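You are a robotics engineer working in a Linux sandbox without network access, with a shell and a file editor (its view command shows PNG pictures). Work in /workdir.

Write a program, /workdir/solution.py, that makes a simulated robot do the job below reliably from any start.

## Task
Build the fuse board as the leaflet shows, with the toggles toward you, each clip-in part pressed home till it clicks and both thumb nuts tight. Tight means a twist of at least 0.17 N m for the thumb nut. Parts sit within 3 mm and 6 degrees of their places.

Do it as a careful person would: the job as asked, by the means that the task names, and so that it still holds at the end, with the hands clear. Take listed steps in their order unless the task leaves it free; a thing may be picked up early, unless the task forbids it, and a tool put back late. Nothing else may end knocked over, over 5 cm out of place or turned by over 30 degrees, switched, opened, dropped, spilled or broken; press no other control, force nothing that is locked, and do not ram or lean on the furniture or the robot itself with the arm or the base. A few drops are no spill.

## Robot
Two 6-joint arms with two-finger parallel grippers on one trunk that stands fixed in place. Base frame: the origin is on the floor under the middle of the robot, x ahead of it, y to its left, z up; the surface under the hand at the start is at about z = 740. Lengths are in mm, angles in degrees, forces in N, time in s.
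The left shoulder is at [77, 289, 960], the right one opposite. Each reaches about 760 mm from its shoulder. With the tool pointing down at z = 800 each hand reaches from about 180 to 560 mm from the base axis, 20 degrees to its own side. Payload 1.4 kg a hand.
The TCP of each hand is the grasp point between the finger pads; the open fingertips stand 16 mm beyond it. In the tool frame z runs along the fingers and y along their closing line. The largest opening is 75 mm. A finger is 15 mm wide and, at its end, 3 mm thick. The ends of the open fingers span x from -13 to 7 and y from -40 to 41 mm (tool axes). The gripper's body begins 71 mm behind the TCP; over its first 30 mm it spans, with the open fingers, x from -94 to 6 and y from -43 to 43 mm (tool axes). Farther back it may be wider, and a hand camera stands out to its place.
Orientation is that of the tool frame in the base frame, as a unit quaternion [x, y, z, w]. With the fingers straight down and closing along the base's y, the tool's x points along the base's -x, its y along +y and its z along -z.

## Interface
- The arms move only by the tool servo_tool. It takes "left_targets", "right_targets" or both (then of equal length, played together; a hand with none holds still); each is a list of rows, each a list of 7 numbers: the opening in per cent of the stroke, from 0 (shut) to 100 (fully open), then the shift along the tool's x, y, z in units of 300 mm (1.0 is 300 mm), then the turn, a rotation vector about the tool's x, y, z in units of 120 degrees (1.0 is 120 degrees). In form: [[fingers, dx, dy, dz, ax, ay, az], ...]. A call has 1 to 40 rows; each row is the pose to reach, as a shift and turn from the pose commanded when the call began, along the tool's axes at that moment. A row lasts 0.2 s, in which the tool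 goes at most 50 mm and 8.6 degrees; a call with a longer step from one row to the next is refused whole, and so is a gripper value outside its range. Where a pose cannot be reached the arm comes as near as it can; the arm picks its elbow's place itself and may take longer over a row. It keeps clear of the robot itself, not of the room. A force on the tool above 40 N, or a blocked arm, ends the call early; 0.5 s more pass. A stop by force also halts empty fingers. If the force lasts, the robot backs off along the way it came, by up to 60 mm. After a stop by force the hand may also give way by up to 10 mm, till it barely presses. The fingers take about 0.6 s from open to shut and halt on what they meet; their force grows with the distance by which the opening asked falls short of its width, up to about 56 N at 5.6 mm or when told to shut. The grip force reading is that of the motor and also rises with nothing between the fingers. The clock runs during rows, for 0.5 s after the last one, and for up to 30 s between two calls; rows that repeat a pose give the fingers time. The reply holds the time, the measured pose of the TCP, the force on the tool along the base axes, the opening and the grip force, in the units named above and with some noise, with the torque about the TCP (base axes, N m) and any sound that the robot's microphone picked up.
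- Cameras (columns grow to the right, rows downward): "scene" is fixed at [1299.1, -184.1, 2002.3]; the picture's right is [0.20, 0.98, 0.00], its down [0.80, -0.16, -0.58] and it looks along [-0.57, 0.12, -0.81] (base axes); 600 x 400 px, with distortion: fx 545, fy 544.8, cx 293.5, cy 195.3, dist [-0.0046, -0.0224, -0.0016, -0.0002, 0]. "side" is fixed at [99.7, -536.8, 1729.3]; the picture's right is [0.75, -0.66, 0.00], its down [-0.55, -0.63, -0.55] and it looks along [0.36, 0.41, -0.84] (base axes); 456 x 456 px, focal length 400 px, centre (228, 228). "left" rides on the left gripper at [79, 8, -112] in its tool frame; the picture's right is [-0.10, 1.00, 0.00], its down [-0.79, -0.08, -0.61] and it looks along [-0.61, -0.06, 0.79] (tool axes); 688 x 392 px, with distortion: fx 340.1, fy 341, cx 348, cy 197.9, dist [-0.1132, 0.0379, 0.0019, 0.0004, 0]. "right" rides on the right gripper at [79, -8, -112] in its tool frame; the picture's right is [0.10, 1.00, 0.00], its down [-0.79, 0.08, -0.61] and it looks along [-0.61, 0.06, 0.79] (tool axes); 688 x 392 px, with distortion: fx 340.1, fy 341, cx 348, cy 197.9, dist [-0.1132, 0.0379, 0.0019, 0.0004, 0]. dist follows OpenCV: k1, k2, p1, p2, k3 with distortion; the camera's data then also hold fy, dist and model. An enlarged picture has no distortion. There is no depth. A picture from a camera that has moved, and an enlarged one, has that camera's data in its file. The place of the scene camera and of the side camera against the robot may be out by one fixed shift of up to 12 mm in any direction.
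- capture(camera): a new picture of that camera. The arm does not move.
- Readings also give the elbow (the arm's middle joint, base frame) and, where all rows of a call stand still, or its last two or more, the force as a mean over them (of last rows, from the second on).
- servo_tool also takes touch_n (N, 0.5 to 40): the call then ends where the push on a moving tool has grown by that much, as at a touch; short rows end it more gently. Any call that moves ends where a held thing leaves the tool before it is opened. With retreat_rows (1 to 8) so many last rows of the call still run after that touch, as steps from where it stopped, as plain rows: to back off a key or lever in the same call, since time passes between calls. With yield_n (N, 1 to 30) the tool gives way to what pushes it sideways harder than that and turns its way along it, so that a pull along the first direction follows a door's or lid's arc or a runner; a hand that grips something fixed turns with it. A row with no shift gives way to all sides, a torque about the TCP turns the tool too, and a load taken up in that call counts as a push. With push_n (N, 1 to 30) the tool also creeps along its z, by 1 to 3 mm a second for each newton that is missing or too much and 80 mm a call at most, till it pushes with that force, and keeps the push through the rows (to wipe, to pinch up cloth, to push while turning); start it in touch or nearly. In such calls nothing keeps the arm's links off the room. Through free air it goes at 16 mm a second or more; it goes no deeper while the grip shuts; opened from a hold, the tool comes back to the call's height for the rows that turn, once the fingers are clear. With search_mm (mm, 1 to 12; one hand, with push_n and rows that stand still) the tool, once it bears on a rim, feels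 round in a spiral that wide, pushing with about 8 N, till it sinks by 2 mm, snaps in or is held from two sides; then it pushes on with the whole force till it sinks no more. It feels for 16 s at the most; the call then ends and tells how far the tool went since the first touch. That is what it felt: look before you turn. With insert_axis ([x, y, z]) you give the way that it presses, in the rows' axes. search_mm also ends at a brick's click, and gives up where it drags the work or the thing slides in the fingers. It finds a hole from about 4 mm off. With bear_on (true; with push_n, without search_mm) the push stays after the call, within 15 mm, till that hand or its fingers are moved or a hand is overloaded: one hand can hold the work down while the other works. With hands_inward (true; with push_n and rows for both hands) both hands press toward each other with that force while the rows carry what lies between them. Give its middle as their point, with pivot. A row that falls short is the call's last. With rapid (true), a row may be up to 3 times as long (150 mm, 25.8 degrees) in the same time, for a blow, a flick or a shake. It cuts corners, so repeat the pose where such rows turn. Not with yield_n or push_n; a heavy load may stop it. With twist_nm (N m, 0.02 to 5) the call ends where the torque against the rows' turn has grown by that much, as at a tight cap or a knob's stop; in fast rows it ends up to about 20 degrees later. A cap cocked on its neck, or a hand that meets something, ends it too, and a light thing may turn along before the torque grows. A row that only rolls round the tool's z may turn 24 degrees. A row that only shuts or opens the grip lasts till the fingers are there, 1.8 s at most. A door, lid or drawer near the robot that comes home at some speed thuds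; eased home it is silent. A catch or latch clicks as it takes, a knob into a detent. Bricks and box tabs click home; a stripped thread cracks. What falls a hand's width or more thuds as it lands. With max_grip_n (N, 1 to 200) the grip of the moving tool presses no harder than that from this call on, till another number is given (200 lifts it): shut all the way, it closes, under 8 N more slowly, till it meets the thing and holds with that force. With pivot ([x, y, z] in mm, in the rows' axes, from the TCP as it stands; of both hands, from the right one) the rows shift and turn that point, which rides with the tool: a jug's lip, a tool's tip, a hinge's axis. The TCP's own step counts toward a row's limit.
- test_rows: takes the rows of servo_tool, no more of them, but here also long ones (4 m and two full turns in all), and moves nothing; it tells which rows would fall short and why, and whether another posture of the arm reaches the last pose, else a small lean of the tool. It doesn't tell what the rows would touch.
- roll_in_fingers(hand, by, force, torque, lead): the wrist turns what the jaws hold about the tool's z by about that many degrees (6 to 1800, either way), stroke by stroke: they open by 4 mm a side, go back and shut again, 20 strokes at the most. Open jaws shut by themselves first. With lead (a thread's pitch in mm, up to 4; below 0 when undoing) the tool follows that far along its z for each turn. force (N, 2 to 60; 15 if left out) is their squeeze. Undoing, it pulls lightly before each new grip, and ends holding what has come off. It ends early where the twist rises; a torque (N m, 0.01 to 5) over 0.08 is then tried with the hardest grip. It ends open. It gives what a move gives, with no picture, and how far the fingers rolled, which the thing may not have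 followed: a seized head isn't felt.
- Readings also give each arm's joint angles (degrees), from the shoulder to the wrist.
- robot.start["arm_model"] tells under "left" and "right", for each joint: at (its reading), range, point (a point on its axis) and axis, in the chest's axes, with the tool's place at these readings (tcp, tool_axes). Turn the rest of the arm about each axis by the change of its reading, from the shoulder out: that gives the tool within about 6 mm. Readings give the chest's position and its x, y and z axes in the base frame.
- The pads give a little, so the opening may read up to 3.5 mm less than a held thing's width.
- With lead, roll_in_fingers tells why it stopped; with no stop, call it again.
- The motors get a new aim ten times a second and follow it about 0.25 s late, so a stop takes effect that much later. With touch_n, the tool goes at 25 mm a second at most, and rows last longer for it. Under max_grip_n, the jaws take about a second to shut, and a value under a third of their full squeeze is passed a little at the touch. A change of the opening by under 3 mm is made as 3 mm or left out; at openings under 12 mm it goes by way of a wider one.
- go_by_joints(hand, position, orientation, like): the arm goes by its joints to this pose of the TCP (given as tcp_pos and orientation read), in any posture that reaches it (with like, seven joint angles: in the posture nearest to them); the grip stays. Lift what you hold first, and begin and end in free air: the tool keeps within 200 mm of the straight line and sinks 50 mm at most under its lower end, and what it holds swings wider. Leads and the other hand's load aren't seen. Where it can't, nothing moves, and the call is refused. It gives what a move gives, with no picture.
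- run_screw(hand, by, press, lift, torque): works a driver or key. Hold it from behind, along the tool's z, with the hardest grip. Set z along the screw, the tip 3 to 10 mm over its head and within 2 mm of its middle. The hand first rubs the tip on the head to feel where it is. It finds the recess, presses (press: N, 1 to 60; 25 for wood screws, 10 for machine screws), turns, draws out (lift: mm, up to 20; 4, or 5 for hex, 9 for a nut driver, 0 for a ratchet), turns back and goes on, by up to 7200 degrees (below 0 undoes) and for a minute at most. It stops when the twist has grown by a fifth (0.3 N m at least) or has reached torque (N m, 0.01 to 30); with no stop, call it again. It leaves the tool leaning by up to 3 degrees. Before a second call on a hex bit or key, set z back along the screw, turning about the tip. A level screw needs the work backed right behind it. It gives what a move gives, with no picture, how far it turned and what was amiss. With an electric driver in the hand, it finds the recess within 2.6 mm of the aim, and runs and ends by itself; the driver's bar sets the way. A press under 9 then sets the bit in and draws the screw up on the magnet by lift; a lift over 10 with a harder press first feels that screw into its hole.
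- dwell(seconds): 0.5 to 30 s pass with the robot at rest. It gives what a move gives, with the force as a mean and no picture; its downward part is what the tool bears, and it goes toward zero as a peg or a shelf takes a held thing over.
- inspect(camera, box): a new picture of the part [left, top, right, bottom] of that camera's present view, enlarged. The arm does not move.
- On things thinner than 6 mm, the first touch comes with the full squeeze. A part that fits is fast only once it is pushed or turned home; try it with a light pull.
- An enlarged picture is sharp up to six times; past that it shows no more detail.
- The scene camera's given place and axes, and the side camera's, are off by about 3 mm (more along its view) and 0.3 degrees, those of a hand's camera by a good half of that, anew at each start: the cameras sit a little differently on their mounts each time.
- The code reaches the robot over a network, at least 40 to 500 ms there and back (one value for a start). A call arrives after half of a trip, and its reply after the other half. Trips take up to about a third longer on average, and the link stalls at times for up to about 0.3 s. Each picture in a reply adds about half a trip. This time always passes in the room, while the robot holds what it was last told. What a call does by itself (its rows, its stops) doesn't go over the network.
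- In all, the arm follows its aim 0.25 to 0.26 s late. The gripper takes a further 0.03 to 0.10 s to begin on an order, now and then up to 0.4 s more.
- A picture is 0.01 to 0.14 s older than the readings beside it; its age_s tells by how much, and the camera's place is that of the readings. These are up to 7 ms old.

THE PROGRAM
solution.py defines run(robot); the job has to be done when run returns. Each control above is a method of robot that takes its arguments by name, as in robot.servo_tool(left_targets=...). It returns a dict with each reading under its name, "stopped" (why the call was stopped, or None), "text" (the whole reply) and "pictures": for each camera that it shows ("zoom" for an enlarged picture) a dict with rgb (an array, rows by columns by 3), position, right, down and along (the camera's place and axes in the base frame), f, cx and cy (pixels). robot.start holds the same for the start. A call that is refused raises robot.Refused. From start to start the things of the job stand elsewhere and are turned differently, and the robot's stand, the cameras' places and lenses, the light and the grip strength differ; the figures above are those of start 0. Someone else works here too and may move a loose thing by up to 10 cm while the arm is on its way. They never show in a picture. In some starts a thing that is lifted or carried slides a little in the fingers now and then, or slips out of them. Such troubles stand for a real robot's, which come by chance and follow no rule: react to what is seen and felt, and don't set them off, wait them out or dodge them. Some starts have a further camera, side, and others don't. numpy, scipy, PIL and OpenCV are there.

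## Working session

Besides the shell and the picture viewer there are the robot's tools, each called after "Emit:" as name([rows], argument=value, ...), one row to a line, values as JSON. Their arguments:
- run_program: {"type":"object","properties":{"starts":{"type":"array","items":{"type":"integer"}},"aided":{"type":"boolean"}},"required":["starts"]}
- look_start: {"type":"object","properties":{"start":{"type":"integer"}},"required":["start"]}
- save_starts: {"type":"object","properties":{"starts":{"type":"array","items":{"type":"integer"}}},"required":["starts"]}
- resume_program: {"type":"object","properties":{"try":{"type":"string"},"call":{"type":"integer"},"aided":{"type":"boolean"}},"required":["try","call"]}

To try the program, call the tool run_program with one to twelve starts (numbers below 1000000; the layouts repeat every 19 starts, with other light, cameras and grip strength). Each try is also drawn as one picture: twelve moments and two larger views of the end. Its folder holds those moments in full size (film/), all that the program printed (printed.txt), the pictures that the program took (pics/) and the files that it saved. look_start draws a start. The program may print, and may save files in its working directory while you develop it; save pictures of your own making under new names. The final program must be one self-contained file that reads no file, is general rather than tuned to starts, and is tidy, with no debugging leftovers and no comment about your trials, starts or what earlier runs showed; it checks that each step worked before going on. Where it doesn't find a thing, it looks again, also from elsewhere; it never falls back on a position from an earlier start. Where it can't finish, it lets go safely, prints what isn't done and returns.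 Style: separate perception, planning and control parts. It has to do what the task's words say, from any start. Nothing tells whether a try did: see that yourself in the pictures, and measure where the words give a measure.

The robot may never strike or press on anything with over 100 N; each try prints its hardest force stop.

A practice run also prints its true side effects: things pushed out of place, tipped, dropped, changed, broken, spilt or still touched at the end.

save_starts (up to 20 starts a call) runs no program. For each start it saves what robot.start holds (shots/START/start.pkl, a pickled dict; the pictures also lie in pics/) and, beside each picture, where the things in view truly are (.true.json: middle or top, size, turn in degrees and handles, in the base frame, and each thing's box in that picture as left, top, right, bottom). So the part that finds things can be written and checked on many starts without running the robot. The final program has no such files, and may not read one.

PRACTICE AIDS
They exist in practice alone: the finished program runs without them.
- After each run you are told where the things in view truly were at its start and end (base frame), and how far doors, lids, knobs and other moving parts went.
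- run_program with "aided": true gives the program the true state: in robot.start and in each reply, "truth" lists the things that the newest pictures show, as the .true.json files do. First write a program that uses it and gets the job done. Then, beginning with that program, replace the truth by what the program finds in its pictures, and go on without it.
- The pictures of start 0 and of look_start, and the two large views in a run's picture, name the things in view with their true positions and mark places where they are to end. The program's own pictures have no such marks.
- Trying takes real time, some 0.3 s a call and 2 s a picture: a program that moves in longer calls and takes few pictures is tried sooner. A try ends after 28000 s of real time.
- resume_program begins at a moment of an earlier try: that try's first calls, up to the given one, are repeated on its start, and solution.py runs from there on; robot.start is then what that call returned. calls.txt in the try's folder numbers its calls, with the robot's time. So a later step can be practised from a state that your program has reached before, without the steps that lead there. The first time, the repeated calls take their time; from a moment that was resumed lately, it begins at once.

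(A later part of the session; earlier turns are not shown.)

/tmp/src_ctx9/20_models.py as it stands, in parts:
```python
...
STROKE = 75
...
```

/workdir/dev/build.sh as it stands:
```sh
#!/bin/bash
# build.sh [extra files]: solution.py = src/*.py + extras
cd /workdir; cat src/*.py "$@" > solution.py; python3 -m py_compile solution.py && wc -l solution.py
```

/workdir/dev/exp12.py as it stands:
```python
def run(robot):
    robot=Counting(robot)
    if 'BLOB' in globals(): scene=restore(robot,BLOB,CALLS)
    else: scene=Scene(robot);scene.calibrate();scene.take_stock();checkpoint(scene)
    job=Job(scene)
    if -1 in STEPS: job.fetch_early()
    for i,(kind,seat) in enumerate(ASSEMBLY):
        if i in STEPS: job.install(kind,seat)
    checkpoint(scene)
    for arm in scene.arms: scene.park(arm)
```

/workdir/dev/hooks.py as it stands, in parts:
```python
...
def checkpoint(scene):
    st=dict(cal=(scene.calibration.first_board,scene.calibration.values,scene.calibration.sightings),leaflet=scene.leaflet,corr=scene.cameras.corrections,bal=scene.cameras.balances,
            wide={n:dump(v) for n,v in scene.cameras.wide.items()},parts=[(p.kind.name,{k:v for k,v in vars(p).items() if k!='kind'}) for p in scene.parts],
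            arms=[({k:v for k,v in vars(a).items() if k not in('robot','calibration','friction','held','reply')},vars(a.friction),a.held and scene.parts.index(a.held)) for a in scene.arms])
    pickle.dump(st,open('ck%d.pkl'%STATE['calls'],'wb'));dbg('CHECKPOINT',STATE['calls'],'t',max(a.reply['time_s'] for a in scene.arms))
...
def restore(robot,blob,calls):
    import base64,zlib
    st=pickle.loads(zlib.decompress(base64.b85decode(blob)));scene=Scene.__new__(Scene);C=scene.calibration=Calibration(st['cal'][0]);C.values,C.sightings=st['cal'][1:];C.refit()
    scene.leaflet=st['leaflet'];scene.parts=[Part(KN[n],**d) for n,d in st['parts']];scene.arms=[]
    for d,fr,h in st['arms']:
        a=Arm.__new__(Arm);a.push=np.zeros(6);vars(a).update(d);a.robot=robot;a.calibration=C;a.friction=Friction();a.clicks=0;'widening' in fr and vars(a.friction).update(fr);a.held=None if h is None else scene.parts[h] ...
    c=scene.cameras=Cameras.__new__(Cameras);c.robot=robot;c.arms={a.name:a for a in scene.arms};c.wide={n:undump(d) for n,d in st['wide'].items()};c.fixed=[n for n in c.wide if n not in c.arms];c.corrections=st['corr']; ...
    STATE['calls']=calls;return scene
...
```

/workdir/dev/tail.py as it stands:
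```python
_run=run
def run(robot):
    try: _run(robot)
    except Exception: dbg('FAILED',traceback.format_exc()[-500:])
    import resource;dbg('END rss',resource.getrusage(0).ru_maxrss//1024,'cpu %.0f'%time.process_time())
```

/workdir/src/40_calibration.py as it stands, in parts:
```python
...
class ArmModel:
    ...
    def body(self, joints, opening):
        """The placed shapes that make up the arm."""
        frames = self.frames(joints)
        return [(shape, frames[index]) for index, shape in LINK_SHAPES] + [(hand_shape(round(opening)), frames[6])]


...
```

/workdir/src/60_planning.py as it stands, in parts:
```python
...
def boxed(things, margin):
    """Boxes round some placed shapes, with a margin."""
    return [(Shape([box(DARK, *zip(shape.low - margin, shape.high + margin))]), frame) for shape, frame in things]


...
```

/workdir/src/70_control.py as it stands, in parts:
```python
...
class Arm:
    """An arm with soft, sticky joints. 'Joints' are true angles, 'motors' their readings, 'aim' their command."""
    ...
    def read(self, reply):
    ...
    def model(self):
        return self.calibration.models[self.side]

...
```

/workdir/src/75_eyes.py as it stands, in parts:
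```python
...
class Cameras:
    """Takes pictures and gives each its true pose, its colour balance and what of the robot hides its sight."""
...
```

```bash
cd /workdir; cat src/90_hands.py src/95_run.py
```

```text
# ======================================================================================
# Control: taking, passing, setting down and seating parts
# ======================================================================================

class Handler:
    def __init__(self, scene):
        self.scene, self.cameras = scene, scene.cameras

    def look_at_held(self, arm, fixed=()):
        if abs(arm.width - arm.held_width) > 4.5:
            raise arm.loss()
        corners = apply(arm.tool @ inverse(arm.hold), arm.held.kind.hull.corners)
        views = [self.cameras.take(arm.name, corners, 2.5)] + [self.cameras.take(name, corners, 6) for name in fixed]
        self.scene.refit_held(arm, views)

    @staticmethod
    def reach(arm, hover, goal, tolerance):
        """Go straight from a pose in the clear to a goal. Small steps go astray, so after a miss the whole way is gone again."""
        arm.settle(hover, 12 * unit(hover[:3, 3] - goal[:3, 3]), 1.5, 2)
        for allowed in tolerance * np.array([1, 1.15, 1.4, 2.5]):
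            arm.move(goal, 40)
            if norm(arm.tool[:3, 3] - goal[:3, 3]) < allowed:
                return
            arm.move(shift(min(1, 25 / norm(hover[:3, 3] - goal[:3, 3])) * (hover - goal)[:3, 3]) @ goal, 50, free=False)
        raise Trouble(f'the {arm.name} hand does not get to the part')

    def close_on(self, arm, part, hold, width):
        arm.grip(0, part.kind.squeeze)
        if abs(arm.width + 1 - width) > 4:
            raise Trouble(f'the fingers did not close on the {part.kind.name} as they should')
        miss = untwist(inverse(part.frame @ hold) @ arm.tool)
        arm.held, arm.hold, arm.held_width, arm.mishaps = part, hold @ twist(miss * (1, 0, 1, 0, 1, 0)), arm.width, 0

    def let_go(self, arm):
        """Open the fingers and draw them back. Returns the part."""
        part, opening = arm.held, min(STROKE, arm.width + 1 + 2 * FINGER_GAP)
        arm.anchor()
        part.frame, arm.held = arm.tool @ inverse(arm.hold), None
        arm.grip(opening)
        self.withdraw(arm)
        return part

    def withdraw(self, arm):
        """Draw an empty hand back into the clear."""
        if arm.opening == 0:
            arm.grip(min(STROKE, max(arm.width + 1 + 2 * FINGER_GAP, 24)))
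        obstacles = self.scene.obstacles() + self.scene.other(arm).body()
        if clearances(arm, arm.joints[None], [arm.width], obstacles, 20)[0] < 15:
            arm.move(plan_approach(arm, arm.tool, arm.width, obstacles), 50, free=False)

    def lift(self, arm):
        load = apply(inverse(arm.hold), arm.held.kind.skin)
        arm.move(plan_approach(arm, arm.tool, arm.width, self.scene.obstacles(arm.held), Z[None], load), 50, free=False)

    def approach(self, part, move, opening):
        """Go near a part and look at it. Returns a pose in the clear and the tool's pose at the part."""
        scene, arm, hold = self.scene, move.arm, move.grip.tools
        part.frame = move.start
        arm.anchor()
        hover = plan_approach(arm, part.frame @ hold, opening, scene.obstacles())
        scene.travel(arm, arm.posture(hover), opening)
        if not scene.relocate(part, self.cameras.take(arm.name)):
            raise Trouble(f'the {part.kind.name} lies otherwise than was thought')
        part.frame = min(part.frame @ part.kind.twins, key=lambda frame: norm(untwist(inverse(move.start) @ frame)))
        return shift(hover[:3, 3] - (move.start @ hold)[:3, 3]) @ part.frame @ hold, part.frame @ hold

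    def take(self, part, move):
        arm = move.arm
        self.reach(arm, *self.approach(part, move, min(STROKE, move.grip.widths + 2 * FINGER_GAP)), 2)
        self.close_on(arm, part, move.grip.tools, move.grip.widths)
        self.lift(arm)
        self.look_at_held(arm)

    def drag(self, part, move):
        arm, slide = move.arm, move.goal[:3, 3] - move.start[:3, 3]
        hover, touch = self.approach(part, move, 0)
        self.reach(arm, hover, shift(5 * Z) @ touch, 2.5)
        for share, speed in ((0, SLOW), (.5, 40), (1, 40)):
            tool = shift(share * slide) @ touch
            push = arm.lean(-5 * Z + 3 * unit(share * slide), apply(tool, FINGERTIP * Z), arm.posture(tool))
            arm.move(tool, speed, free=False, push=push)
        part.frame = shift((arm.tool - touch)[:3, 3] * (1, 1, 0)) @ part.frame
        arm.anchor()
        arm.move(shift(25 * Z) @ arm.tool, 50, free=False)
        self.withdraw(arm)
        self.scene.search(part)
        if norm((part.middle - apply(move.start, part.kind.shape.middle))[:2]) < 10:
            raise Trouble(f'the {part.kind.name} did not follow the fingers')

    def hover_over(self, arm, frame):
        """Carry the held part to a place straight above a pose. Returns the height."""
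        load = apply(inverse(arm.hold), arm.held.kind.skin)
        hover = plan_approach(arm, frame @ arm.hold, arm.width, self.scene.obstacles(arm.held), Z[None], load)
        self.scene.travel(arm, arm.posture(hover))
        return hover[2, 3] - (frame @ arm.hold)[2, 3]

    def set_down(self, arm, frame):
        height = self.hover_over(arm, frame)
        if arm.mishaps < 2:
            self.look_at_held(arm)
        arm.settle(shift(height * Z) @ frame @ arm.hold, 12 * Z, 1.5)
        arm.move(shift(8 * Z) @ frame @ arm.hold, 50)
        arm.move(shift(-2 * Z) @ frame @ arm.hold, SLOW, free=False)
        part = self.let_go(arm)
        part.frame = frame
        self.scene.relocate(part, self.cameras.take(arm.name))

    def hand_over(self, giver, frame, grip):
        scene, taker, part = self.scene, self.scene.other(giver), giver.held
        scene.travel(giver, giver.posture(frame @ giver.hold))
        self.look_at_held(giver)
        opening = min(STROKE, grip.widths + 2 * FINGER_GAP)
        scene.travel(taker, taker.posture(giver.tool @ inverse(giver.hold) @ grip.tools @ DRAWN_BACK), opening)
        frame = giver.tool @ inverse(giver.hold)
        fit = scene.match(self.cameras.take(taker.name), part, frame, (3, 3, 3, 1.5, 1.5, 1.5))
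        part.frame = fit.frame if fit.score > HELD_FIT else frame
        goal = part.frame @ grip.tools
        self.reach(taker, goal @ DRAWN_BACK, goal, 2)
        self.close_on(taker, part, grip.tools, grip.widths)
        giver.held = None
        giver.grip(min(STROKE, giver.width + 1 + 2 * FINGER_GAP))
        giver.anchor()
        giver.move(giver.tool @ DRAWN_BACK, 50, free=False)
        scene.park(giver)
        taker.anchor()
        self.look_at_held(taker)

    def line_up(self, arm, frame, tolerance, fixed=()):
        """Hold a part still at a pose over the board, as checked by the cameras."""
        corners = arm.held.kind.hull.corners
        for attempt in range(6):
            self.scene.register(arm)
            self.look_at_held(arm, () if attempt else fixed)
            misses = apply(arm.held.frame, corners) - apply(frame, corners)
            if norm(misses * (1, 1, .5)).max() < tolerance * (1 + attempt / 6):
                return
            arm.settle(frame @ arm.hold, 12 * Z, 1, 2)
        raise Trouble(f'the {arm.held.kind.name} cannot be held still over its seat')

    def enter(self, arm, seat):
        """Bring the held part into its seat, as far as it goes without force."""
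        scene, part = self.scene, arm.held
        place, turn = scene.board @ shift(seat[:3, 3]), pose(seat[:3, :3])
        for share in (1, .6, .3):
            way = plan_entry(arm, ways_in(part.kind, seat, share), place, turn @ arm.hold, scene.obstacles(part))
            if way:
                break
        else:
            raise Trouble(f'the {part.kind.name} cannot be brought to its seat with this grip')
        first = place @ way[0][0] @ turn
        height = self.hover_over(arm, first)
        self.line_up(arm, shift(height * Z) @ first, 3.5, self.cameras.fixed)
        arm.move(first @ arm.hold, 40)
        self.line_up(arm, first, 2.2)
        for step, force in way[1:]:
            arm.move(place @ step @ turn @ arm.hold, SLOW, free=False, push=arm.lean(place[:3, :3] @ force, place[:3, 3]))
        return place[:3, :3] @ (way[-1][1] * (.5, .5, 0))

    def raise_grip(self, arm, frame):
        """Where the fingers would keep a part from going home, take it again a little higher."""
        tools = pose(place=np.outer(np.arange(7), Z)) @ frame @ arm.hold
        room = clearances(arm, arm.model.solve(tools), [arm.width], self.scene.obstacles(arm.held), 2.5)
        if room[0] < min(1.2, room[-1] - 1):
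            part, width = arm.held, arm.width + 1
            arm.anchor()
            arm.held = None
            arm.grip(width + 7)
            arm.move(shift(Z) @ tools[room.argmax()], SLOW, free=False)
            part.frame = shift(Z) @ frame
            self.close_on(arm, part, inverse(frame) @ tools[room.argmax()], width)

    def clip_in(self, arm, seat):
        scene, part, clicks = self.scene, arm.held, arm.clicks
        aside = self.enter(arm, seat)
        if arm.clicks == clicks:
            self.raise_grip(arm, scene.board @ seat)
            arm.press((scene.board @ seat)[:3, 3], aside)
        if arm.clicks == clicks:
            self.lift(arm)
            raise Trouble(f'the {part.kind.name} did not click')
        self.let_go(arm)
        part.frame, part.seated = scene.board @ seat, True

    def lay_on(self, arm, seat):
        """Put the hood over the rail's parts and the studs."""
        scene, part = self.scene, arm.held
        self.enter(arm, seat)
        arm.anchor()
        if apply(inverse(scene.board @ seat) @ arm.tool @ inverse(arm.hold), part.kind.hull.corners[:4])[:, 2].mean() > 2.5:
            self.lift(arm)
            raise Trouble(f'the {part.kind.name} did not go down')
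        self.let_go(arm)
        part.frame, part.seated = scene.board @ seat, True

    def start_nut(self, arm, stroke):
        """Set the held nut on its stud, give it one stroke, and try it with a light pull."""
        above, stroke = (shift((THREAD_LENGTH + height) * Z) @ stroke for height in (8, 0))
        self.line_up(arm, shift(self.hover_over(arm, above[0]) * Z) @ above[0], 3.5, self.cameras.fixed)
        arm.move(above[0] @ arm.hold, 40)
        self.line_up(arm, above[0], 1.4)
        down = arm.lean(-3 * Z, stroke[0, :3, 3])
        arm.move(stroke[0] @ arm.hold, SLOW, free=False, push=down)
        for piece in np.array_split(stroke[1:], len(stroke) // 8):
            down = arm.lean(-3 * Z, stroke[0, :3, 3], arm.posture(piece[-1] @ arm.hold))
            arm.follow([arm.posture(frame @ arm.hold) for frame in piece], STEADY, free=False, push=down)
        height = arm.tool[2, 3]
        arm.move(shift(4 * Z) @ stroke[-1] @ arm.hold, SLOW, free=False, push=-down)
        caught = arm.tool[2, 3] - height < 5
        arm.anchor()
        if not caught:
            self.lift(arm)
            raise Trouble('the thumb nut did not catch its thread')

    @staticmethod
    def take_again(arm, tools):
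        """Open the fingers round a nut, turn back to the first of some tool poses, and shut them."""
        arm.grip(24 + 2 * FINGER_GAP + 3)
        nearest = np.argmin(norm(arm.model.solve(tools) - arm.joints))
        arm.follow([arm.posture(tool) for tool in tools[nearest::-1]])
        arm.grip(0, NUT.squeeze)

    def screw_on(self, arm, seat):
        """Run a nut down by strokes till it stalls. The grip is set to slip well before the thread would strip."""
        scene, part = self.scene, arm.held
        stroke = plan_stroke(arm, scene.board @ seat, scene.obstacles(part))
        self.start_nut(arm, stroke)
        part.frame, part.seated, arm.held = scene.board @ seat, True, None
        turns, idle, twist = 5 * len(stroke) / 360, [], 0
        while twist < 1.5 * TIGHT and turns < 2 * THREAD_LENGTH / THREAD_PITCH:
            tools = shift(max(THREAD_LENGTH - turns * THREAD_PITCH, 0) * Z) @ stroke @ arm.hold
            self.take_again(arm, tools)
            try:
                arm.follow([arm.posture(tool) for tool in tools[1:]], free=False, twist_nm=2 * TIGHT)
                idle.append(arm.torque)
            except Trouble:
                arm.anchor()
            done = np.argmin(norm(arm.model.solve(tools) - arm.joints)) + 1
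            turns += 5 * done / 360
            if done < len(tools) - 1 or turns * THREAD_PITCH > THREAD_LENGTH + .5:
                twist, turns = self.tighten(arm, tools) - min(np.median(idle or [0]), .1), turns + .1
        arm.grip(24 + 2 * FINGER_GAP + 3)
        self.withdraw(arm)
        if twist < 1.5 * TIGHT:
            raise Trouble('the thumb nut does not get tight')

    def tighten(self, arm, tools):
        """Twist a stalled nut slowly till the fingers slip. Returns the greatest torque felt."""
        tools, torques = tools[max(0, len(tools) // 2 - 5):][:10], [0]
        self.take_again(arm, tools)
        try:
            for tool in tools[1:]:
                arm.follow([arm.posture(tool)], SLOW, free=False)
                torques.append(arm.torque)
        except Trouble:
            pass
        arm.anchor()
        return max(torques)


# ======================================================================================
# The job: what to do next, and what to do when something goes wrong
# ======================================================================================

class Planner:
    """Chooses the next move for the scene as it is."""

    def __init__(self, scene):
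        self.scene = scene

    def takings(self, part, obstacles):
        arms = self.scene.arms
        options = ([Options.held(arm) for arm in arms if arm.held is part]
                   or [Options.at(arm, part.kind, grips_of(part.kind), part.frame, obstacles) for arm in arms])
        return [option for option in options if len(option.frames)]

    def drag(self, part, obstacles):
        moves = [plan_drag(part.kind, part.frame, arm, obstacles) for arm in self.scene.arms]
        return min(filter(None, moves), key=lambda move: move.cost, default=None)

    def aside(self, part, keep_free=()):
        obstacles = self.scene.obstacles(part)
        return plan_aside(part.kind, self.takings(part, obstacles), self.scene.area, obstacles, keep_free)

    def unblock(self, part, way):
        """A move that clears away one of the fewest neighbours that keep some way from being used on a part."""
        scene = self.scene
        blockers = sorted((other for other in scene.loose() if other is not part), key=lambda other: -norm(other.middle - part.middle))
        if not way(part, scene.obstacles(part, *blockers)):
            return None, None
        blockers = [other for other in blockers if norm(other.middle - part.middle) < 300 + part.kind.shape.radius]
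        for other in list(blockers):
            if way(part, scene.obstacles(part, *(rest for rest in blockers if rest is not other))):
                blockers.remove(other)
        return next(((move, other) for other in blockers if (move := self.aside(other, [way_to(part)]))), (None, None))

    def free(self, part):
        """A move toward having a part in the open, and the part that it is for."""
        steps = (lambda: (self.aside(part), part), lambda: self.unblock(part, self.takings),
                 lambda: (self.drag(part, self.scene.obstacles(part)), part), lambda: self.unblock(part, self.drag))
        return next((plan for step in steps if (plan := step())[0]), (None, None))

    def toward_seat(self, kind, seat):
        """A move toward filling a seat, and the part that it is for."""
        scene, plans = self.scene, []
        parts = [scene.holder.held] if scene.holder else scene.loose(kind)
        for part in (part for part in parts if part.kind is kind and not (scene.holder and scene.holder.mishaps > 1)):
            obstacles = scene.obstacles(part)
            plans.append((plan_move(kind, self.takings(part, obstacles), scene.arms, scene.board @ seat, scene.area, obstacles), part))
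        return (min((plan for plan in plans if plan[0]), key=lambda plan: plan[0].cost, default=None)
                or next((plan for part in parts if (plan := self.free(part))[0]), (None, None)))

    def shut_in(self, part):
        """Whether a part lies behind the board, where no hand will get at it once the parts before it are in."""
        x, y, _ = apply(inverse(self.scene.board), part.middle)
        last = max(index for index, (kind, _) in enumerate(ASSEMBLY) if kind is part.kind)
        built = [(kind.hull, self.scene.board @ seat) for kind, seat in ASSEMBLY[:last]]
        return abs(x) < 200 and y > 100 and all(option.grips.costs.min() > 8
                                                 for option in self.takings(part, self.scene.obstacles(*self.scene.loose()) + built))


class Job:
    def __init__(self, scene):
        self.scene, self.planner, self.hands = scene, Planner(scene), Handler(scene)

    def carry_out(self, move, part):
        if move.action == 'drag':
            return self.hands.drag(part, move)
        if not move.arm.held:
            self.hands.take(part, move)
        if move.action == 'set down':
            return self.hands.set_down(move.arm, move.goal)
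        if move.action == 'hand over':
            return self.hands.hand_over(move.arm, move.goal, move.second_grip)
        fit = {HOOD: self.hands.lay_on, NUT: self.hands.screw_on}.get(part.kind, self.hands.clip_in)
        return fit(move.arm, inverse(self.scene.board) @ move.goal)

    def attempt(self, move, part):
        """Carry out a move; if it fails, remember where, so that the next plan differs."""
        if move is None:
            raise Trouble('no way to move it was found')
        try:
            self.carry_out(move, part)
        except Trouble:
            move.arm.failures.append((move.goal if move.arm.held else move.start) @ move.grip.tools)
            move.arm.mishaps += 1
            raise

    def recover(self, trouble):
        for arm in self.scene.arms:
            if not arm.aim_known:
                arm.anchor()
            if not arm.held:
                self.hands.withdraw(arm)
        if isinstance(trouble, Lost):
            self.scene.search(trouble.part)

    def pursue(self, done, plan, patience):
        """Plan and move till a goal is reached, getting over so many troubles at most."""
        trouble = None
        for arm in self.scene.arms:
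            arm.failures = []
        for _ in range(3 * patience):
            try:
                if trouble:
                    self.recover(trouble)
                trouble = None
                if done():
                    return
                self.attempt(*plan())
            except Trouble as new:
                trouble, patience = new, patience - 1
                if patience < 0:
                    break
        raise trouble or Trouble('it took too many moves')

    def fetch_early(self):
        """Bring out the parts that the rail's row would shut in."""
        scene = self.scene
        for part in scene.loose():
            try:
                self.pursue(lambda: not scene.holder and (part not in scene.parts or not self.planner.shut_in(part)),
                            lambda: self.planner.free(scene.holder.held if scene.holder else part), 4)
            except Trouble as trouble:
                self.recover(trouble)

    def filled(self, seat):
        return any(part.seated and norm((part.frame - self.scene.board @ seat)[:3, 3]) < 1 for part in self.scene.parts)

    def install(self, kind, seat):
        def plan():
            if not self.scene.loose(kind) and not self.scene.holder:
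                self.scene.take_stock()
            return self.planner.toward_seat(kind, seat)

        self.pursue(lambda: self.filled(seat), plan, 10)


def run(robot):
    scene = Scene(robot)
    job = Job(scene)
    scene.calibrate()
    scene.take_stock()
    job.fetch_early()
    for kind, seat in ASSEMBLY:
        job.install(kind, seat)
    for arm in scene.arms:
        scene.park(arm)
```

```bash
cd /workdir; echo "VERB=0;STEPS=range(-1,19)" > dev/blob.py; dev/build.sh dev/hooks.py dev/exp12.py dev/blob.py dev/tail.py; cat dev/sum.sh; free -m
```

```text
2641 solution.py
#!/bin/bash
# sum.sh RUN : per start, only the troubles with the move before each
for d in /workdir/runs/$1_*; do echo "== $(basename $d) $(grep -h '^END' $d/dbg.txt) side=$(ls $d/pics | grep -c side)"; python3 - $d/dbg.txt ${2:-14} <<'P'
import sys,re
out=[];move=ck=None;L=open(sys.argv[1]).read().split('\n')
for i,l in enumerate(L):
    if l.startswith('CHECK'): ck=l.split()[1]
    if l.startswith('MOVE'): move=re.sub(r' grip.*goal',' ->',l)[5:].rsplit(' ',1)[0];move=re.sub(r' +',' ',move)
    if l.startswith('TROUBLE'):
        t=l[8:].split(" ['");out.append('  ck%s %s | %s @%s'%(ck,move,t[0][:90],'>'.join(re.findall(r"\w+",t[-1])[1:4])))
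    if l.startswith('FAILED'): out.append('  FAILED ck%s '%ck+[x for x in L[i:] if x and not x.startswith('END')][-1][-150:])
n=int(sys.argv[2]);print('\n'.join(out if len(out)<=n else out[:n-3]+['  ... %d more'%(len(out)-n)]+out[-3:]))
P
done
               total        used        free      shared  buff/cache   available
Mem:            3984         363        3529          13         320        3620
Swap:              0           0           0
```

Emit:
run_program(starts=[39,59,79,99,104,128,148,168], aided=true)

```text
start 39: the program ran to its end; ended at 137 s after 82 calls; force stops 0; side effects: none; picture: runs/051_start39/film.png
truly, at the start (base frame, mm): fuse board hood middle [686.0, 352.0, 772.0], turned -112.0 degrees; red toggle main switch middle [397.0, -534.0, 758.0], turned 87.0 degrees; blue toggle safety switch middle [514.0, -577.0, 758.0], turned -135.0 degrees; green toggle breaker middle [477.0, -399.0, 776.0], turned -72.0 degrees; orange toggle breaker middle [572.0, -317.0, 776.0], turned -119.0 degrees; black toggle breaker middle [426.0, -461.0, 776.0], turned -100.0 degrees; black toggle breaker middle [610.0, -412.0, 776.0], turned -111.0 degrees; purple toggle breaker middle [440.0, -245.0, 776.0], turned -107.0 degrees; yellow toggle breaker middle [632.0, -518.0, 776.0], turned -55.0 degrees; end stop middle [636.0, -240.0, 745.0], turned -54.0 degrees; end stop middle [622.0, -26.0, 745.0], turned 179.0 degrees; blue terminal bar middle [299.0, -307.0, 747.0], turned -153.0 degrees; green terminal bar middle [379.0, -340.0, 747.0], turned -96.0 degrees; cable grommet middle [338.0, 10.0, 752.0], turned -111.0 degrees; cable grommet middle [525.0, 131.0, 752.0], turned -124.0 degrees; cable grommet middle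 [306.0, 328.0, 752.0], turned 102.0 degrees
truly, at the end (base frame, mm): fuse board hood middle [686.0, 352.0, 772.0], turned -112.0 degrees; red toggle main switch middle [397.0, -534.0, 758.0], turned 87.0 degrees; blue toggle safety switch middle [514.0, -577.0, 758.0], turned -135.0 degrees; green toggle breaker middle [477.0, -399.0, 776.0], turned -72.0 degrees; orange toggle breaker middle [572.0, -317.0, 776.0], turned -119.0 degrees; black toggle breaker middle [426.0, -461.0, 776.0], turned -100.0 degrees; black toggle breaker middle [610.0, -412.0, 776.0], turned -111.0 degrees; purple toggle breaker middle [440.0, -245.0, 776.0], turned -107.0 degrees; yellow toggle breaker middle [632.0, -518.0, 776.0], turned -55.0 degrees; end stop middle [636.0, -240.0, 745.0], turned -54.0 degrees; end stop middle [622.0, -26.0, 745.0], turned 179.0 degrees; blue terminal bar middle [299.0, -307.0, 747.0], turned -153.0 degrees; green terminal bar middle [379.0, -340.0, 747.0], turned -96.0 degrees; cable grommet middle [338.0, 10.0, 752.0], turned -111.0 degrees; cable grommet middle [525.0, 131.0, 752.0], turned -124.0 degrees; cable grommet middle [306.0, 328.0, 752.0], turned 102.0 degrees

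start 59: the program ran to its end; ended at 135 s after 69 calls; force stops 0; side effects: none; picture: runs/051_start59/film.png
truly, at the start (base frame, mm): fuse board hood middle [706.0, 386.0, 772.0], turned 97.0 degrees; red toggle main switch middle [652.0, 97.0, 758.0], turned 155.0 degrees; blue toggle safety switch middle [484.0, -472.0, 758.0], turned 4.0 degrees; green toggle breaker middle [486.0, -313.0, 776.0], turned -80.0 degrees; orange toggle breaker middle [592.0, -176.0, 776.0], turned -83.0 degrees; black toggle breaker middle [467.0, -363.0, 776.0], turned -85.0 degrees; black toggle breaker middle [725.0, -295.0, 776.0], turned -86.0 degrees; purple toggle breaker middle [491.0, -271.0, 776.0], turned -92.0 degrees; yellow toggle breaker middle [653.0, -414.0, 776.0], turned -79.0 degrees; end stop middle [678.0, -143.0, 745.0], turned -32.0 degrees; end stop middle [280.0, 26.0, 745.0], turned -43.0 degrees; blue terminal bar middle [374.0, -200.0, 747.0], turned 30.0 degrees; green terminal bar middle [261.0, -153.0, 747.0], turned 94.0 degrees; cable grommet middle [375.0, 491.0, 752.0], turned -135.0 degrees; cable grommet middle [395.0, 226.0, 752.0], turned -20.0 degrees; cable grommet middle [335.0, 109.0, 752.0], turned 86.0 degrees
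truly, at the end (base frame, mm): fuse board hood middle [706.0, 386.0, 772.0], turned 97.0 degrees; red toggle main switch middle [652.0, 97.0, 758.0], turned 155.0 degrees; blue toggle safety switch middle [484.0, -472.0, 758.0], turned 4.0 degrees; green toggle breaker middle [486.0, -313.0, 776.0], turned -80.0 degrees; orange toggle breaker middle [592.0, -176.0, 776.0], turned -83.0 degrees; black toggle breaker middle [467.0, -363.0, 776.0], turned -85.0 degrees; black toggle breaker middle [725.0, -295.0, 776.0], turned -86.0 degrees; purple toggle breaker middle [491.0, -271.0, 776.0], turned -92.0 degrees; yellow toggle breaker middle [653.0, -414.0, 776.0], turned -79.0 degrees; end stop middle [678.0, -143.0, 745.0], turned -32.0 degrees; end stop middle [280.0, 26.0, 745.0], turned -43.0 degrees; blue terminal bar middle [374.0, -200.0, 747.0], turned 30.0 degrees; green terminal bar middle [261.0, -153.0, 747.0], turned 94.0 degrees; cable grommet middle [375.0, 491.0, 752.0], turned -135.0 degrees; cable grommet middle [395.0, 226.0, 752.0], turned -20.0 degrees; cable grommet middle [335.0, 109.0, 752.0], turned 86.0 degrees

start 79: the program ran to its end; ended at 142 s after 74 calls; force stops 0; side effects: none; picture: runs/051_start79/film.png
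truly, at the start (base frame, mm): fuse board hood middle [667.0, 325.0, 772.0], turned -90.0 degrees; red toggle main switch middle [776.0, -394.0, 758.0], turned 87.0 degrees; blue toggle safety switch middle [343.0, -337.0, 758.0], turned 36.0 degrees; green toggle breaker middle [466.0, -349.0, 776.0], turned -111.0 degrees; orange toggle breaker middle [546.0, -256.0, 776.0], turned -98.0 degrees; black toggle breaker middle [569.0, -346.0, 776.0], turned -85.0 degrees; black toggle breaker middle [670.0, -294.0, 776.0], turned -96.0 degrees; purple toggle breaker middle [426.0, -254.0, 776.0], turned -88.0 degrees; yellow toggle breaker middle [671.0, -418.0, 776.0], turned -59.0 degrees; end stop middle [407.0, -187.0, 745.0], turned 137.0 degrees; end stop middle [338.0, -80.0, 745.0], turned -32.0 degrees; blue terminal bar middle [558.0, -191.0, 747.0], turned 41.0 degrees; green terminal bar middle [351.0, -438.0, 747.0], turned -12.0 degrees; cable grommet middle [328.0, 17.0, 752.0], turned 27.0 degrees; cable grommet middle [374.0, 121.0, 752.0], turned -37.0 degrees; cable grommet middle [696.0, 119.0, 752.0], turned -158.0 degrees
truly, at the end (base frame, mm): fuse board hood middle [667.0, 325.0, 772.0], turned -90.0 degrees; red toggle main switch middle [776.0, -394.0, 758.0], turned 87.0 degrees; blue toggle safety switch middle [343.0, -337.0, 758.0], turned 36.0 degrees; green toggle breaker middle [466.0, -349.0, 776.0], turned -111.0 degrees; orange toggle breaker middle [546.0, -256.0, 776.0], turned -98.0 degrees; black toggle breaker middle [569.0, -346.0, 776.0], turned -85.0 degrees; black toggle breaker middle [670.0, -294.0, 776.0], turned -96.0 degrees; purple toggle breaker middle [426.0, -254.0, 776.0], turned -88.0 degrees; yellow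 toggle breaker middle [671.0, -418.0, 776.0], turned -59.0 degrees; end stop middle [407.0, -187.0, 745.0], turned 137.0 degrees; end stop middle [338.0, -80.0, 745.0], turned -32.0 degrees; blue terminal bar middle [558.0, -191.0, 747.0], turned 41.0 degrees; green terminal bar middle [351.0, -438.0, 747.0], turned -12.0 degrees; cable grommet middle [328.0, 17.0, 752.0], turned 27.0 degrees; cable grommet middle [374.0, 121.0, 752.0], turned -37.0 degrees; cable grommet middle [696.0, 119.0, 752.0], turned -158.0 degrees

start 99: the program ran to its end; ended at 162 s after 84 calls; force stops 0; side effects: none; picture: runs/051_start99/film.png
truly, at the start (base frame, mm): fuse board hood middle [749.0, 315.0, 772.0], turned 33.0 degrees; red toggle main switch middle [641.0, -168.0, 758.0], turned 17.0 degrees; blue toggle safety switch middle [656.0, -294.0, 776.0], turned -61.0 degrees; green toggle breaker middle [370.0, -322.0, 776.0], turned -86.0 degrees; orange toggle breaker middle [518.0, -306.0, 776.0], turned -87.0 degrees; black toggle breaker middle [460.0, -485.0, 776.0], turned -95.0 degrees; black toggle breaker middle [491.0, -410.0, 776.0], turned -60.0 degrees; purple toggle breaker middle [481.0, -348.0, 776.0], turned -90.0 degrees; yellow toggle breaker middle [724.0, -485.0, 776.0], turned -123.0 degrees; end stop middle [318.0, -55.0, 745.0], turned 178.0 degrees; end stop middle [624.0, -52.0, 745.0], turned 48.0 degrees; blue terminal bar middle [296.0, -142.0, 747.0], turned -12.0 degrees; green terminal bar middle [316.0, -429.0, 747.0], turned -92.0 degrees; cable grommet middle [289.0, 126.0, 752.0], turned -5.0 degrees; cable grommet middle [516.0, 171.0, 752.0], turned 49.0 degrees; cable grommet middle [444.0, 123.0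, 752.0], turned -22.0 degrees
truly, at the end (base frame, mm): fuse board hood middle [749.0, 315.0, 772.0], turned 33.0 degrees; red toggle main switch middle [641.0, -168.0, 758.0], turned 17.0 degrees; blue toggle safety switch middle [656.0, -294.0, 776.0], turned -61.0 degrees; green toggle breaker middle [370.0, -322.0, 776.0], turned -86.0 degrees; orange toggle breaker middle [518.0, -306.0, 776.0], turned -87.0 degrees; black toggle breaker middle [460.0, -485.0, 776.0], turned -95.0 degrees; black toggle breaker middle [491.0, -410.0, 776.0], turned -60.0 degrees; purple toggle breaker middle [481.0, -348.0, 776.0], turned -90.0 degrees; yellow toggle breaker middle [724.0, -485.0, 776.0], turned -123.0 degrees; end stop middle [318.0, -55.0, 745.0], turned 178.0 degrees; end stop middle [624.0, -52.0, 745.0], turned 48.0 degrees; blue terminal bar middle [296.0, -142.0, 747.0], turned -12.0 degrees; green terminal bar middle [316.0, -429.0, 747.0], turned -92.0 degrees; cable grommet middle [289.0, 126.0, 752.0], turned -5.0 degrees; cable grommet middle [516.0, 171.0, 752.0], turned 49.0 degrees; cable grommet middle [444.0, 123.0, 752.0], turned -22.0 degrees

start 104: the program ran to its end; ended at 160 s after 81 calls; force stops 0; side effects: none; picture: runs/051_start104/film.png
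truly, at the start (base frame, mm): fuse board hood middle [767.0, 414.0, 772.0], turned 86.0 degrees; red toggle main switch middle [797.0, -389.0, 758.0], turned -46.0 degrees; blue toggle safety switch middle [422.0, -166.0, 758.0], turned 156.0 degrees; green toggle breaker middle [495.0, -315.0, 776.0], turned -88.0 degrees; orange toggle breaker middle [546.0, -200.0, 776.0], turned -114.0 degrees; black toggle breaker middle [533.0, -385.0, 776.0], turned -80.0 degrees; black toggle breaker middle [668.0, -276.0, 776.0], turned -77.0 degrees; purple toggle breaker middle [501.0, -279.0, 776.0], turned -89.0 degrees; yellow toggle breaker middle [662.0, -404.0, 776.0], turned -96.0 degrees; end stop middle [684.0, -206.0, 745.0], turned 171.0 degrees; end stop middle [290.0, -91.0, 745.0], turned -156.0 degrees; blue terminal bar middle [323.0, 44.0, 747.0], turned 68.0 degrees; green terminal bar middle [400.0, -332.0, 747.0], turned -60.0 degrees; cable grommet middle [317.0, 353.0, 752.0], turned 129.0 degrees; cable grommet middle [254.0, 242.0, 752.0], turned 130.0 degrees; cable grommet middle [680.0, 75.0, 752.0], turned 49.0 degrees
truly, at the end (base frame, mm): fuse board hood middle [767.0, 414.0, 772.0], turned 86.0 degrees; red toggle main switch middle [797.0, -389.0, 758.0], turned -46.0 degrees; blue toggle safety switch middle [422.0, -166.0, 758.0], turned 156.0 degrees; green toggle breaker middle [495.0, -315.0, 776.0], turned -88.0 degrees; orange toggle breaker middle [546.0, -200.0, 776.0], turned -114.0 degrees; black toggle breaker middle [533.0, -385.0, 776.0], turned -80.0 degrees; black toggle breaker middle [668.0, -276.0, 776.0], turned -77.0 degrees; purple toggle breaker middle [501.0, -279.0, 776.0], turned -89.0 degrees; yellow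 toggle breaker middle [662.0, -404.0, 776.0], turned -96.0 degrees; end stop middle [684.0, -206.0, 745.0], turned 171.0 degrees; end stop middle [290.0, -91.0, 745.0], turned -156.0 degrees; blue terminal bar middle [323.0, 44.0, 747.0], turned 68.0 degrees; green terminal bar middle [400.0, -332.0, 747.0], turned -60.0 degrees; cable grommet middle [317.0, 353.0, 752.0], turned 129.0 degrees; cable grommet middle [254.0, 242.0, 752.0], turned 130.0 degrees; cable grommet middle [680.0, 75.0, 752.0], turned 49.0 degrees

start 128: the program ran to its end; ended at 143 s after 85 calls; force stops 0; side effects: none; picture: runs/051_start128/film.png
truly, at the start (base frame, mm): fuse board hood middle [671.0, 312.0, 772.0], turned -10.0 degrees; red toggle main switch middle [580.0, -283.0, 758.0], turned -88.0 degrees; blue toggle safety switch middle [420.0, -555.0, 758.0], turned -53.0 degrees; green toggle breaker middle [502.0, -398.0, 776.0], turned -97.0 degrees; orange toggle breaker middle [521.0, -212.0, 776.0], turned -89.0 degrees; black toggle breaker middle [484.0, -441.0, 776.0], turned -93.0 degrees; black toggle breaker middle [604.0, -434.0, 776.0], turned -100.0 degrees; purple toggle breaker middle [470.0, -290.0, 776.0], turned -117.0 degrees; yellow toggle breaker middle [577.0, -492.0, 776.0], turned -85.0 degrees; end stop middle [301.0, -432.0, 745.0], turned 59.0 degrees; end stop middle [317.0, -139.0, 745.0], turned -136.0 degrees; blue terminal bar middle [803.0, -370.0, 747.0], turned 140.0 degrees; green terminal bar middle [387.0, -292.0, 747.0], turned -95.0 degrees; cable grommet middle [399.0, 303.0, 752.0], turned 0.0 degrees; cable grommet middle [436.0, 412.0, 752.0], turned -1.0 degrees; cable grommet middle [274.0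, 302.0, 752.0], turned 154.0 degrees
truly, at the end (base frame, mm): fuse board hood middle [671.0, 312.0, 772.0], turned -10.0 degrees; red toggle main switch middle [580.0, -283.0, 758.0], turned -88.0 degrees; blue toggle safety switch middle [420.0, -555.0, 758.0], turned -53.0 degrees; green toggle breaker middle [502.0, -398.0, 776.0], turned -97.0 degrees; orange toggle breaker middle [521.0, -212.0, 776.0], turned -89.0 degrees; black toggle breaker middle [484.0, -441.0, 776.0], turned -93.0 degrees; black toggle breaker middle [604.0, -434.0, 776.0], turned -100.0 degrees; purple toggle breaker middle [470.0, -290.0, 776.0], turned -117.0 degrees; yellow toggle breaker middle [577.0, -492.0, 776.0], turned -85.0 degrees; end stop middle [301.0, -432.0, 745.0], turned 59.0 degrees; end stop middle [317.0, -139.0, 745.0], turned -136.0 degrees; blue terminal bar middle [803.0, -370.0, 747.0], turned 140.0 degrees; green terminal bar middle [387.0, -292.0, 747.0], turned -95.0 degrees; cable grommet middle [399.0, 303.0, 752.0], turned 0.0 degrees; cable grommet middle [436.0, 412.0, 752.0], turned -1.0 degrees; cable grommet middle [274.0, 302.0, 752.0], turned 154.0 degrees

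start 148: the program ran to its end; ended at 155 s after 90 calls; force stops 0; side effects: none; picture: runs/051_start148/film.png
truly, at the start (base frame, mm): fuse board hood middle [693.0, 321.0, 772.0], turned -71.0 degrees; red toggle main switch middle [438.0, -563.0, 758.0], turned -69.0 degrees; blue toggle safety switch middle [295.0, -403.0, 758.0], turned -110.0 degrees; green toggle breaker middle [574.0, -342.0, 776.0], turned -106.0 degrees; orange toggle breaker middle [549.0, -284.0, 776.0], turned -85.0 degrees; black toggle breaker middle [446.0, -441.0, 776.0], turned -105.0 degrees; black toggle breaker middle [681.0, -368.0, 776.0], turned -100.0 degrees; purple toggle breaker middle [447.0, -319.0, 776.0], turned -81.0 degrees; yellow toggle breaker middle [590.0, -488.0, 776.0], turned -85.0 degrees; end stop middle [357.0, -223.0, 745.0], turned -28.0 degrees; end stop middle [262.0, -300.0, 745.0], turned -68.0 degrees; blue terminal bar middle [330.0, -146.0, 747.0], turned -159.0 degrees; green terminal bar middle [785.0, -429.0, 747.0], turned 15.0 degrees; cable grommet middle [625.0, 59.0, 752.0], turned 144.0 degrees; cable grommet middle [241.0, 291.0, 752.0], turned -160.0 degrees; cable grommet middle [224.0, 431.0, 752.0], turned -155.0 degrees
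truly, at the end (base frame, mm): fuse board hood middle [693.0, 321.0, 772.0], turned -71.0 degrees; red toggle main switch middle [438.0, -563.0, 758.0], turned -69.0 degrees; blue toggle safety switch middle [295.0, -403.0, 758.0], turned -110.0 degrees; green toggle breaker middle [574.0, -342.0, 776.0], turned -106.0 degrees; orange toggle breaker middle [549.0, -284.0, 776.0], turned -85.0 degrees; black toggle breaker middle [446.0, -441.0, 776.0], turned -105.0 degrees; black toggle breaker middle [681.0, -368.0, 776.0], turned -100.0 degrees; purple toggle breaker middle [447.0, -319.0, 776.0], turned -81.0 degrees; yellow toggle breaker middle [590.0, -488.0, 776.0], turned -85.0 degrees; end stop middle [357.0, -223.0, 745.0], turned -28.0 degrees; end stop middle [262.0, -300.0, 745.0], turned -68.0 degrees; blue terminal bar middle [330.0, -146.0, 747.0], turned -159.0 degrees; green terminal bar middle [785.0, -429.0, 747.0], turned 15.0 degrees; cable grommet middle [625.0, 59.0, 752.0], turned 144.0 degrees; cable grommet middle [241.0, 291.0, 752.0], turned -160.0 degrees; cable grommet middle [224.0, 431.0, 752.0], turned -155.0 degrees

start 168: the program ran to its end; ended at 132 s after 79 calls; force stops 0; side effects: none; picture: runs/051_start168/film.png
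truly, at the start (base frame, mm): fuse board hood middle [778.0, 214.0, 772.0], turned 161.0 degrees; red toggle main switch middle [650.0, -128.0, 758.0], turned -56.0 degrees; blue toggle safety switch middle [633.0, -361.0, 758.0], turned -150.0 degrees; green toggle breaker middle [369.0, -387.0, 776.0], turned -89.0 degrees; orange toggle breaker middle [547.0, -271.0, 776.0], turned -80.0 degrees; black toggle breaker middle [415.0, -513.0, 776.0], turned -83.0 degrees; black toggle breaker middle [587.0, -452.0, 776.0], turned -99.0 degrees; purple toggle breaker middle [472.0, -361.0, 776.0], turned -74.0 degrees; yellow toggle breaker middle [583.0, -554.0, 776.0], turned -64.0 degrees; end stop middle [339.0, -29.0, 745.0], turned -171.0 degrees; end stop middle [662.0, 40.0, 745.0], turned -108.0 degrees; blue terminal bar middle [703.0, -496.0, 747.0], turned 116.0 degrees; green terminal bar middle [397.0, -596.0, 747.0], turned 60.0 degrees; cable grommet middle [352.0, -210.0, 752.0], turned -30.0 degrees; cable grommet middle [425.0, 438.0, 752.0], turned 126.0 degrees; cable grommet middle [217.0, 98.0, 752.0], turned 150.0 degrees
truly, at the end (base frame, mm): fuse board hood middle [778.0, 214.0, 772.0], turned 161.0 degrees; red toggle main switch middle [650.0, -128.0, 758.0], turned -56.0 degrees; blue toggle safety switch middle [633.0, -361.0, 758.0], turned -150.0 degrees; green toggle breaker middle [369.0, -387.0, 776.0], turned -89.0 degrees; orange toggle breaker middle [547.0, -271.0, 776.0], turned -80.0 degrees; black toggle breaker middle [415.0, -513.0, 776.0], turned -83.0 degrees; black toggle breaker middle [587.0, -452.0, 776.0], turned -99.0 degrees; purple toggle breaker middle [472.0, -361.0, 776.0], turned -74.0 degrees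; yellow toggle breaker middle [583.0, -554.0, 776.0], turned -64.0 degrees; end stop middle [339.0, -29.0, 745.0], turned -171.0 degrees; end stop middle [662.0, 40.0, 745.0], turned -108.0 degrees; blue terminal bar middle [703.0, -496.0, 747.0], turned 116.0 degrees; green terminal bar middle [397.0, -596.0, 747.0], turned 60.0 degrees; cable grommet middle [352.0, -210.0, 752.0], turned -30.0 degrees; cable grommet middle [425.0, 438.0, 752.0], turned 126.0 degrees; cable grommet middle [217.0, 98.0, 752.0], turned 150.0 degrees
```

```bash
cd /workdir; dev/sum.sh 051 | cut -c1-200; tail -12 runs/051_start39/dbg.txt | cut -c1-400
```

```text
== 051_start104 END rss 339 cpu 52 side=2
  FAILED ckNone _pickle.PicklingError: Can't pickle <class '<run_path>.Shape'>: import of module '<run_path>' failed
== 051_start128 END rss 356 cpu 32 side=2
  FAILED ckNone _pickle.PicklingError: Can't pickle <class '<run_path>.Shape'>: import of module '<run_path>' failed
== 051_start148 END rss 361 cpu 32 side=2
  FAILED ckNone _pickle.PicklingError: Can't pickle <class '<run_path>.Shape'>: import of module '<run_path>' failed
== 051_start168 END rss 347 cpu 31 side=2
  FAILED ckNone _pickle.PicklingError: Can't pickle <class '<run_path>.Shape'>: import of module '<run_path>' failed
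== 051_start39 END rss 354 cpu 30 side=2
  FAILED ckNone _pickle.PicklingError: Can't pickle <class '<run_path>.Shape'>: import of module '<run_path>' failed
== 051_start59 END rss 334 cpu 25 side=2
  FAILED ckNone _pickle.PicklingError: Can't pickle <class '<run_path>.Shape'>: import of module '<run_path>' failed
== 051_start79 END rss 332 cpu 29 side=2
  FAILED ckNone _pickle.PicklingError: Can't pickle <class '<run_path>.Shape'>: import of module '<run_path>' failed
== 051_start99 END rss 354 cpu 33 side=2
  FAILED ckNone _pickle.PicklingError: Can't pickle <class '<run_path>.Shape'>: import of module '<run_path>' failed
    anchor [0.3, -0.7, -0.2] clicks 0
    anchor [0.5, 0.1, -0.6] clicks 0
stock [('hoho', 685, 352), ('clco', 227, 16), ('resw', 397, -533), ('blsw', 514, -577), ('orbr', 572, -316), ('pubr', 440, -244), ('grbr', 477, -398), ('yebr', 632, -517), ('blbr', 426, -460), ('blbr', 610, -412), ('grba', 379, -339), ('blba', 298, -306), ('enst', 622, -25), ('enst', 639, -244), ('grgr', 337, 10), ('grgr', 525, 132), ('grgr', 304, 328), ('thnu', 493, 186), ('thnu', 348, 473)]
FAILED scene=Scene(robot);scene.calibrate();scene.take_stock();checkpoint(scene)
                                                                  ~~~~~~~~~~^^^^^^^
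  File "solution.py", line 2565, in checkpoint
    pickle.dump(st,open('ck%d.pkl'%STATE['calls'],'wb'));dbg('CHECKPOINT',STATE['calls'],'t',max(a.reply['time_s'] for a in scene.arms))
    ~~~~~~~~~~~^^^^^^^^^^^^^^^^^^^^^^^^^^^^^^^^^^^^^^^^^
_pickle.PicklingError: Can't pickle <class '<run_path>.Shape'>: import of module '<run_path>' failed

END rss 354 cpu 30
```

```bash
cd /workdir; python3 - <<'P'
s=open('dev/hooks.py').read()
s=s.replace("if k not in('robot','calibration','friction','held','reply')}","if k not in('robot','calibration','friction','held','reply','keep_out')}")
s=s.replace("a=Arm.__new__(Arm);a.push=np.zeros(6);","a=Arm.__new__(Arm);a.push=np.zeros(6);a.failures=[];a.mishaps=0;")
s=s.replace("    c=scene.cameras=Cameras.__new__","    for a,o in zip(scene.arms,scene.arms[::-1]): a.keep_out=boxed(o.model.body(o.home,STROKE),30)\n    c=scene.cameras=Cameras.__new__")
open('dev/hooks.py','w').write(s)
P
dev/build.sh dev/hooks.py dev/exp12.py dev/blob.py dev/tail.py; rm -rf runs/051_*/pics; df -h /workdir | tail -1
```

```text
2642 solution.py
/dev/vda        252G  4.8G   77G   6% /
```

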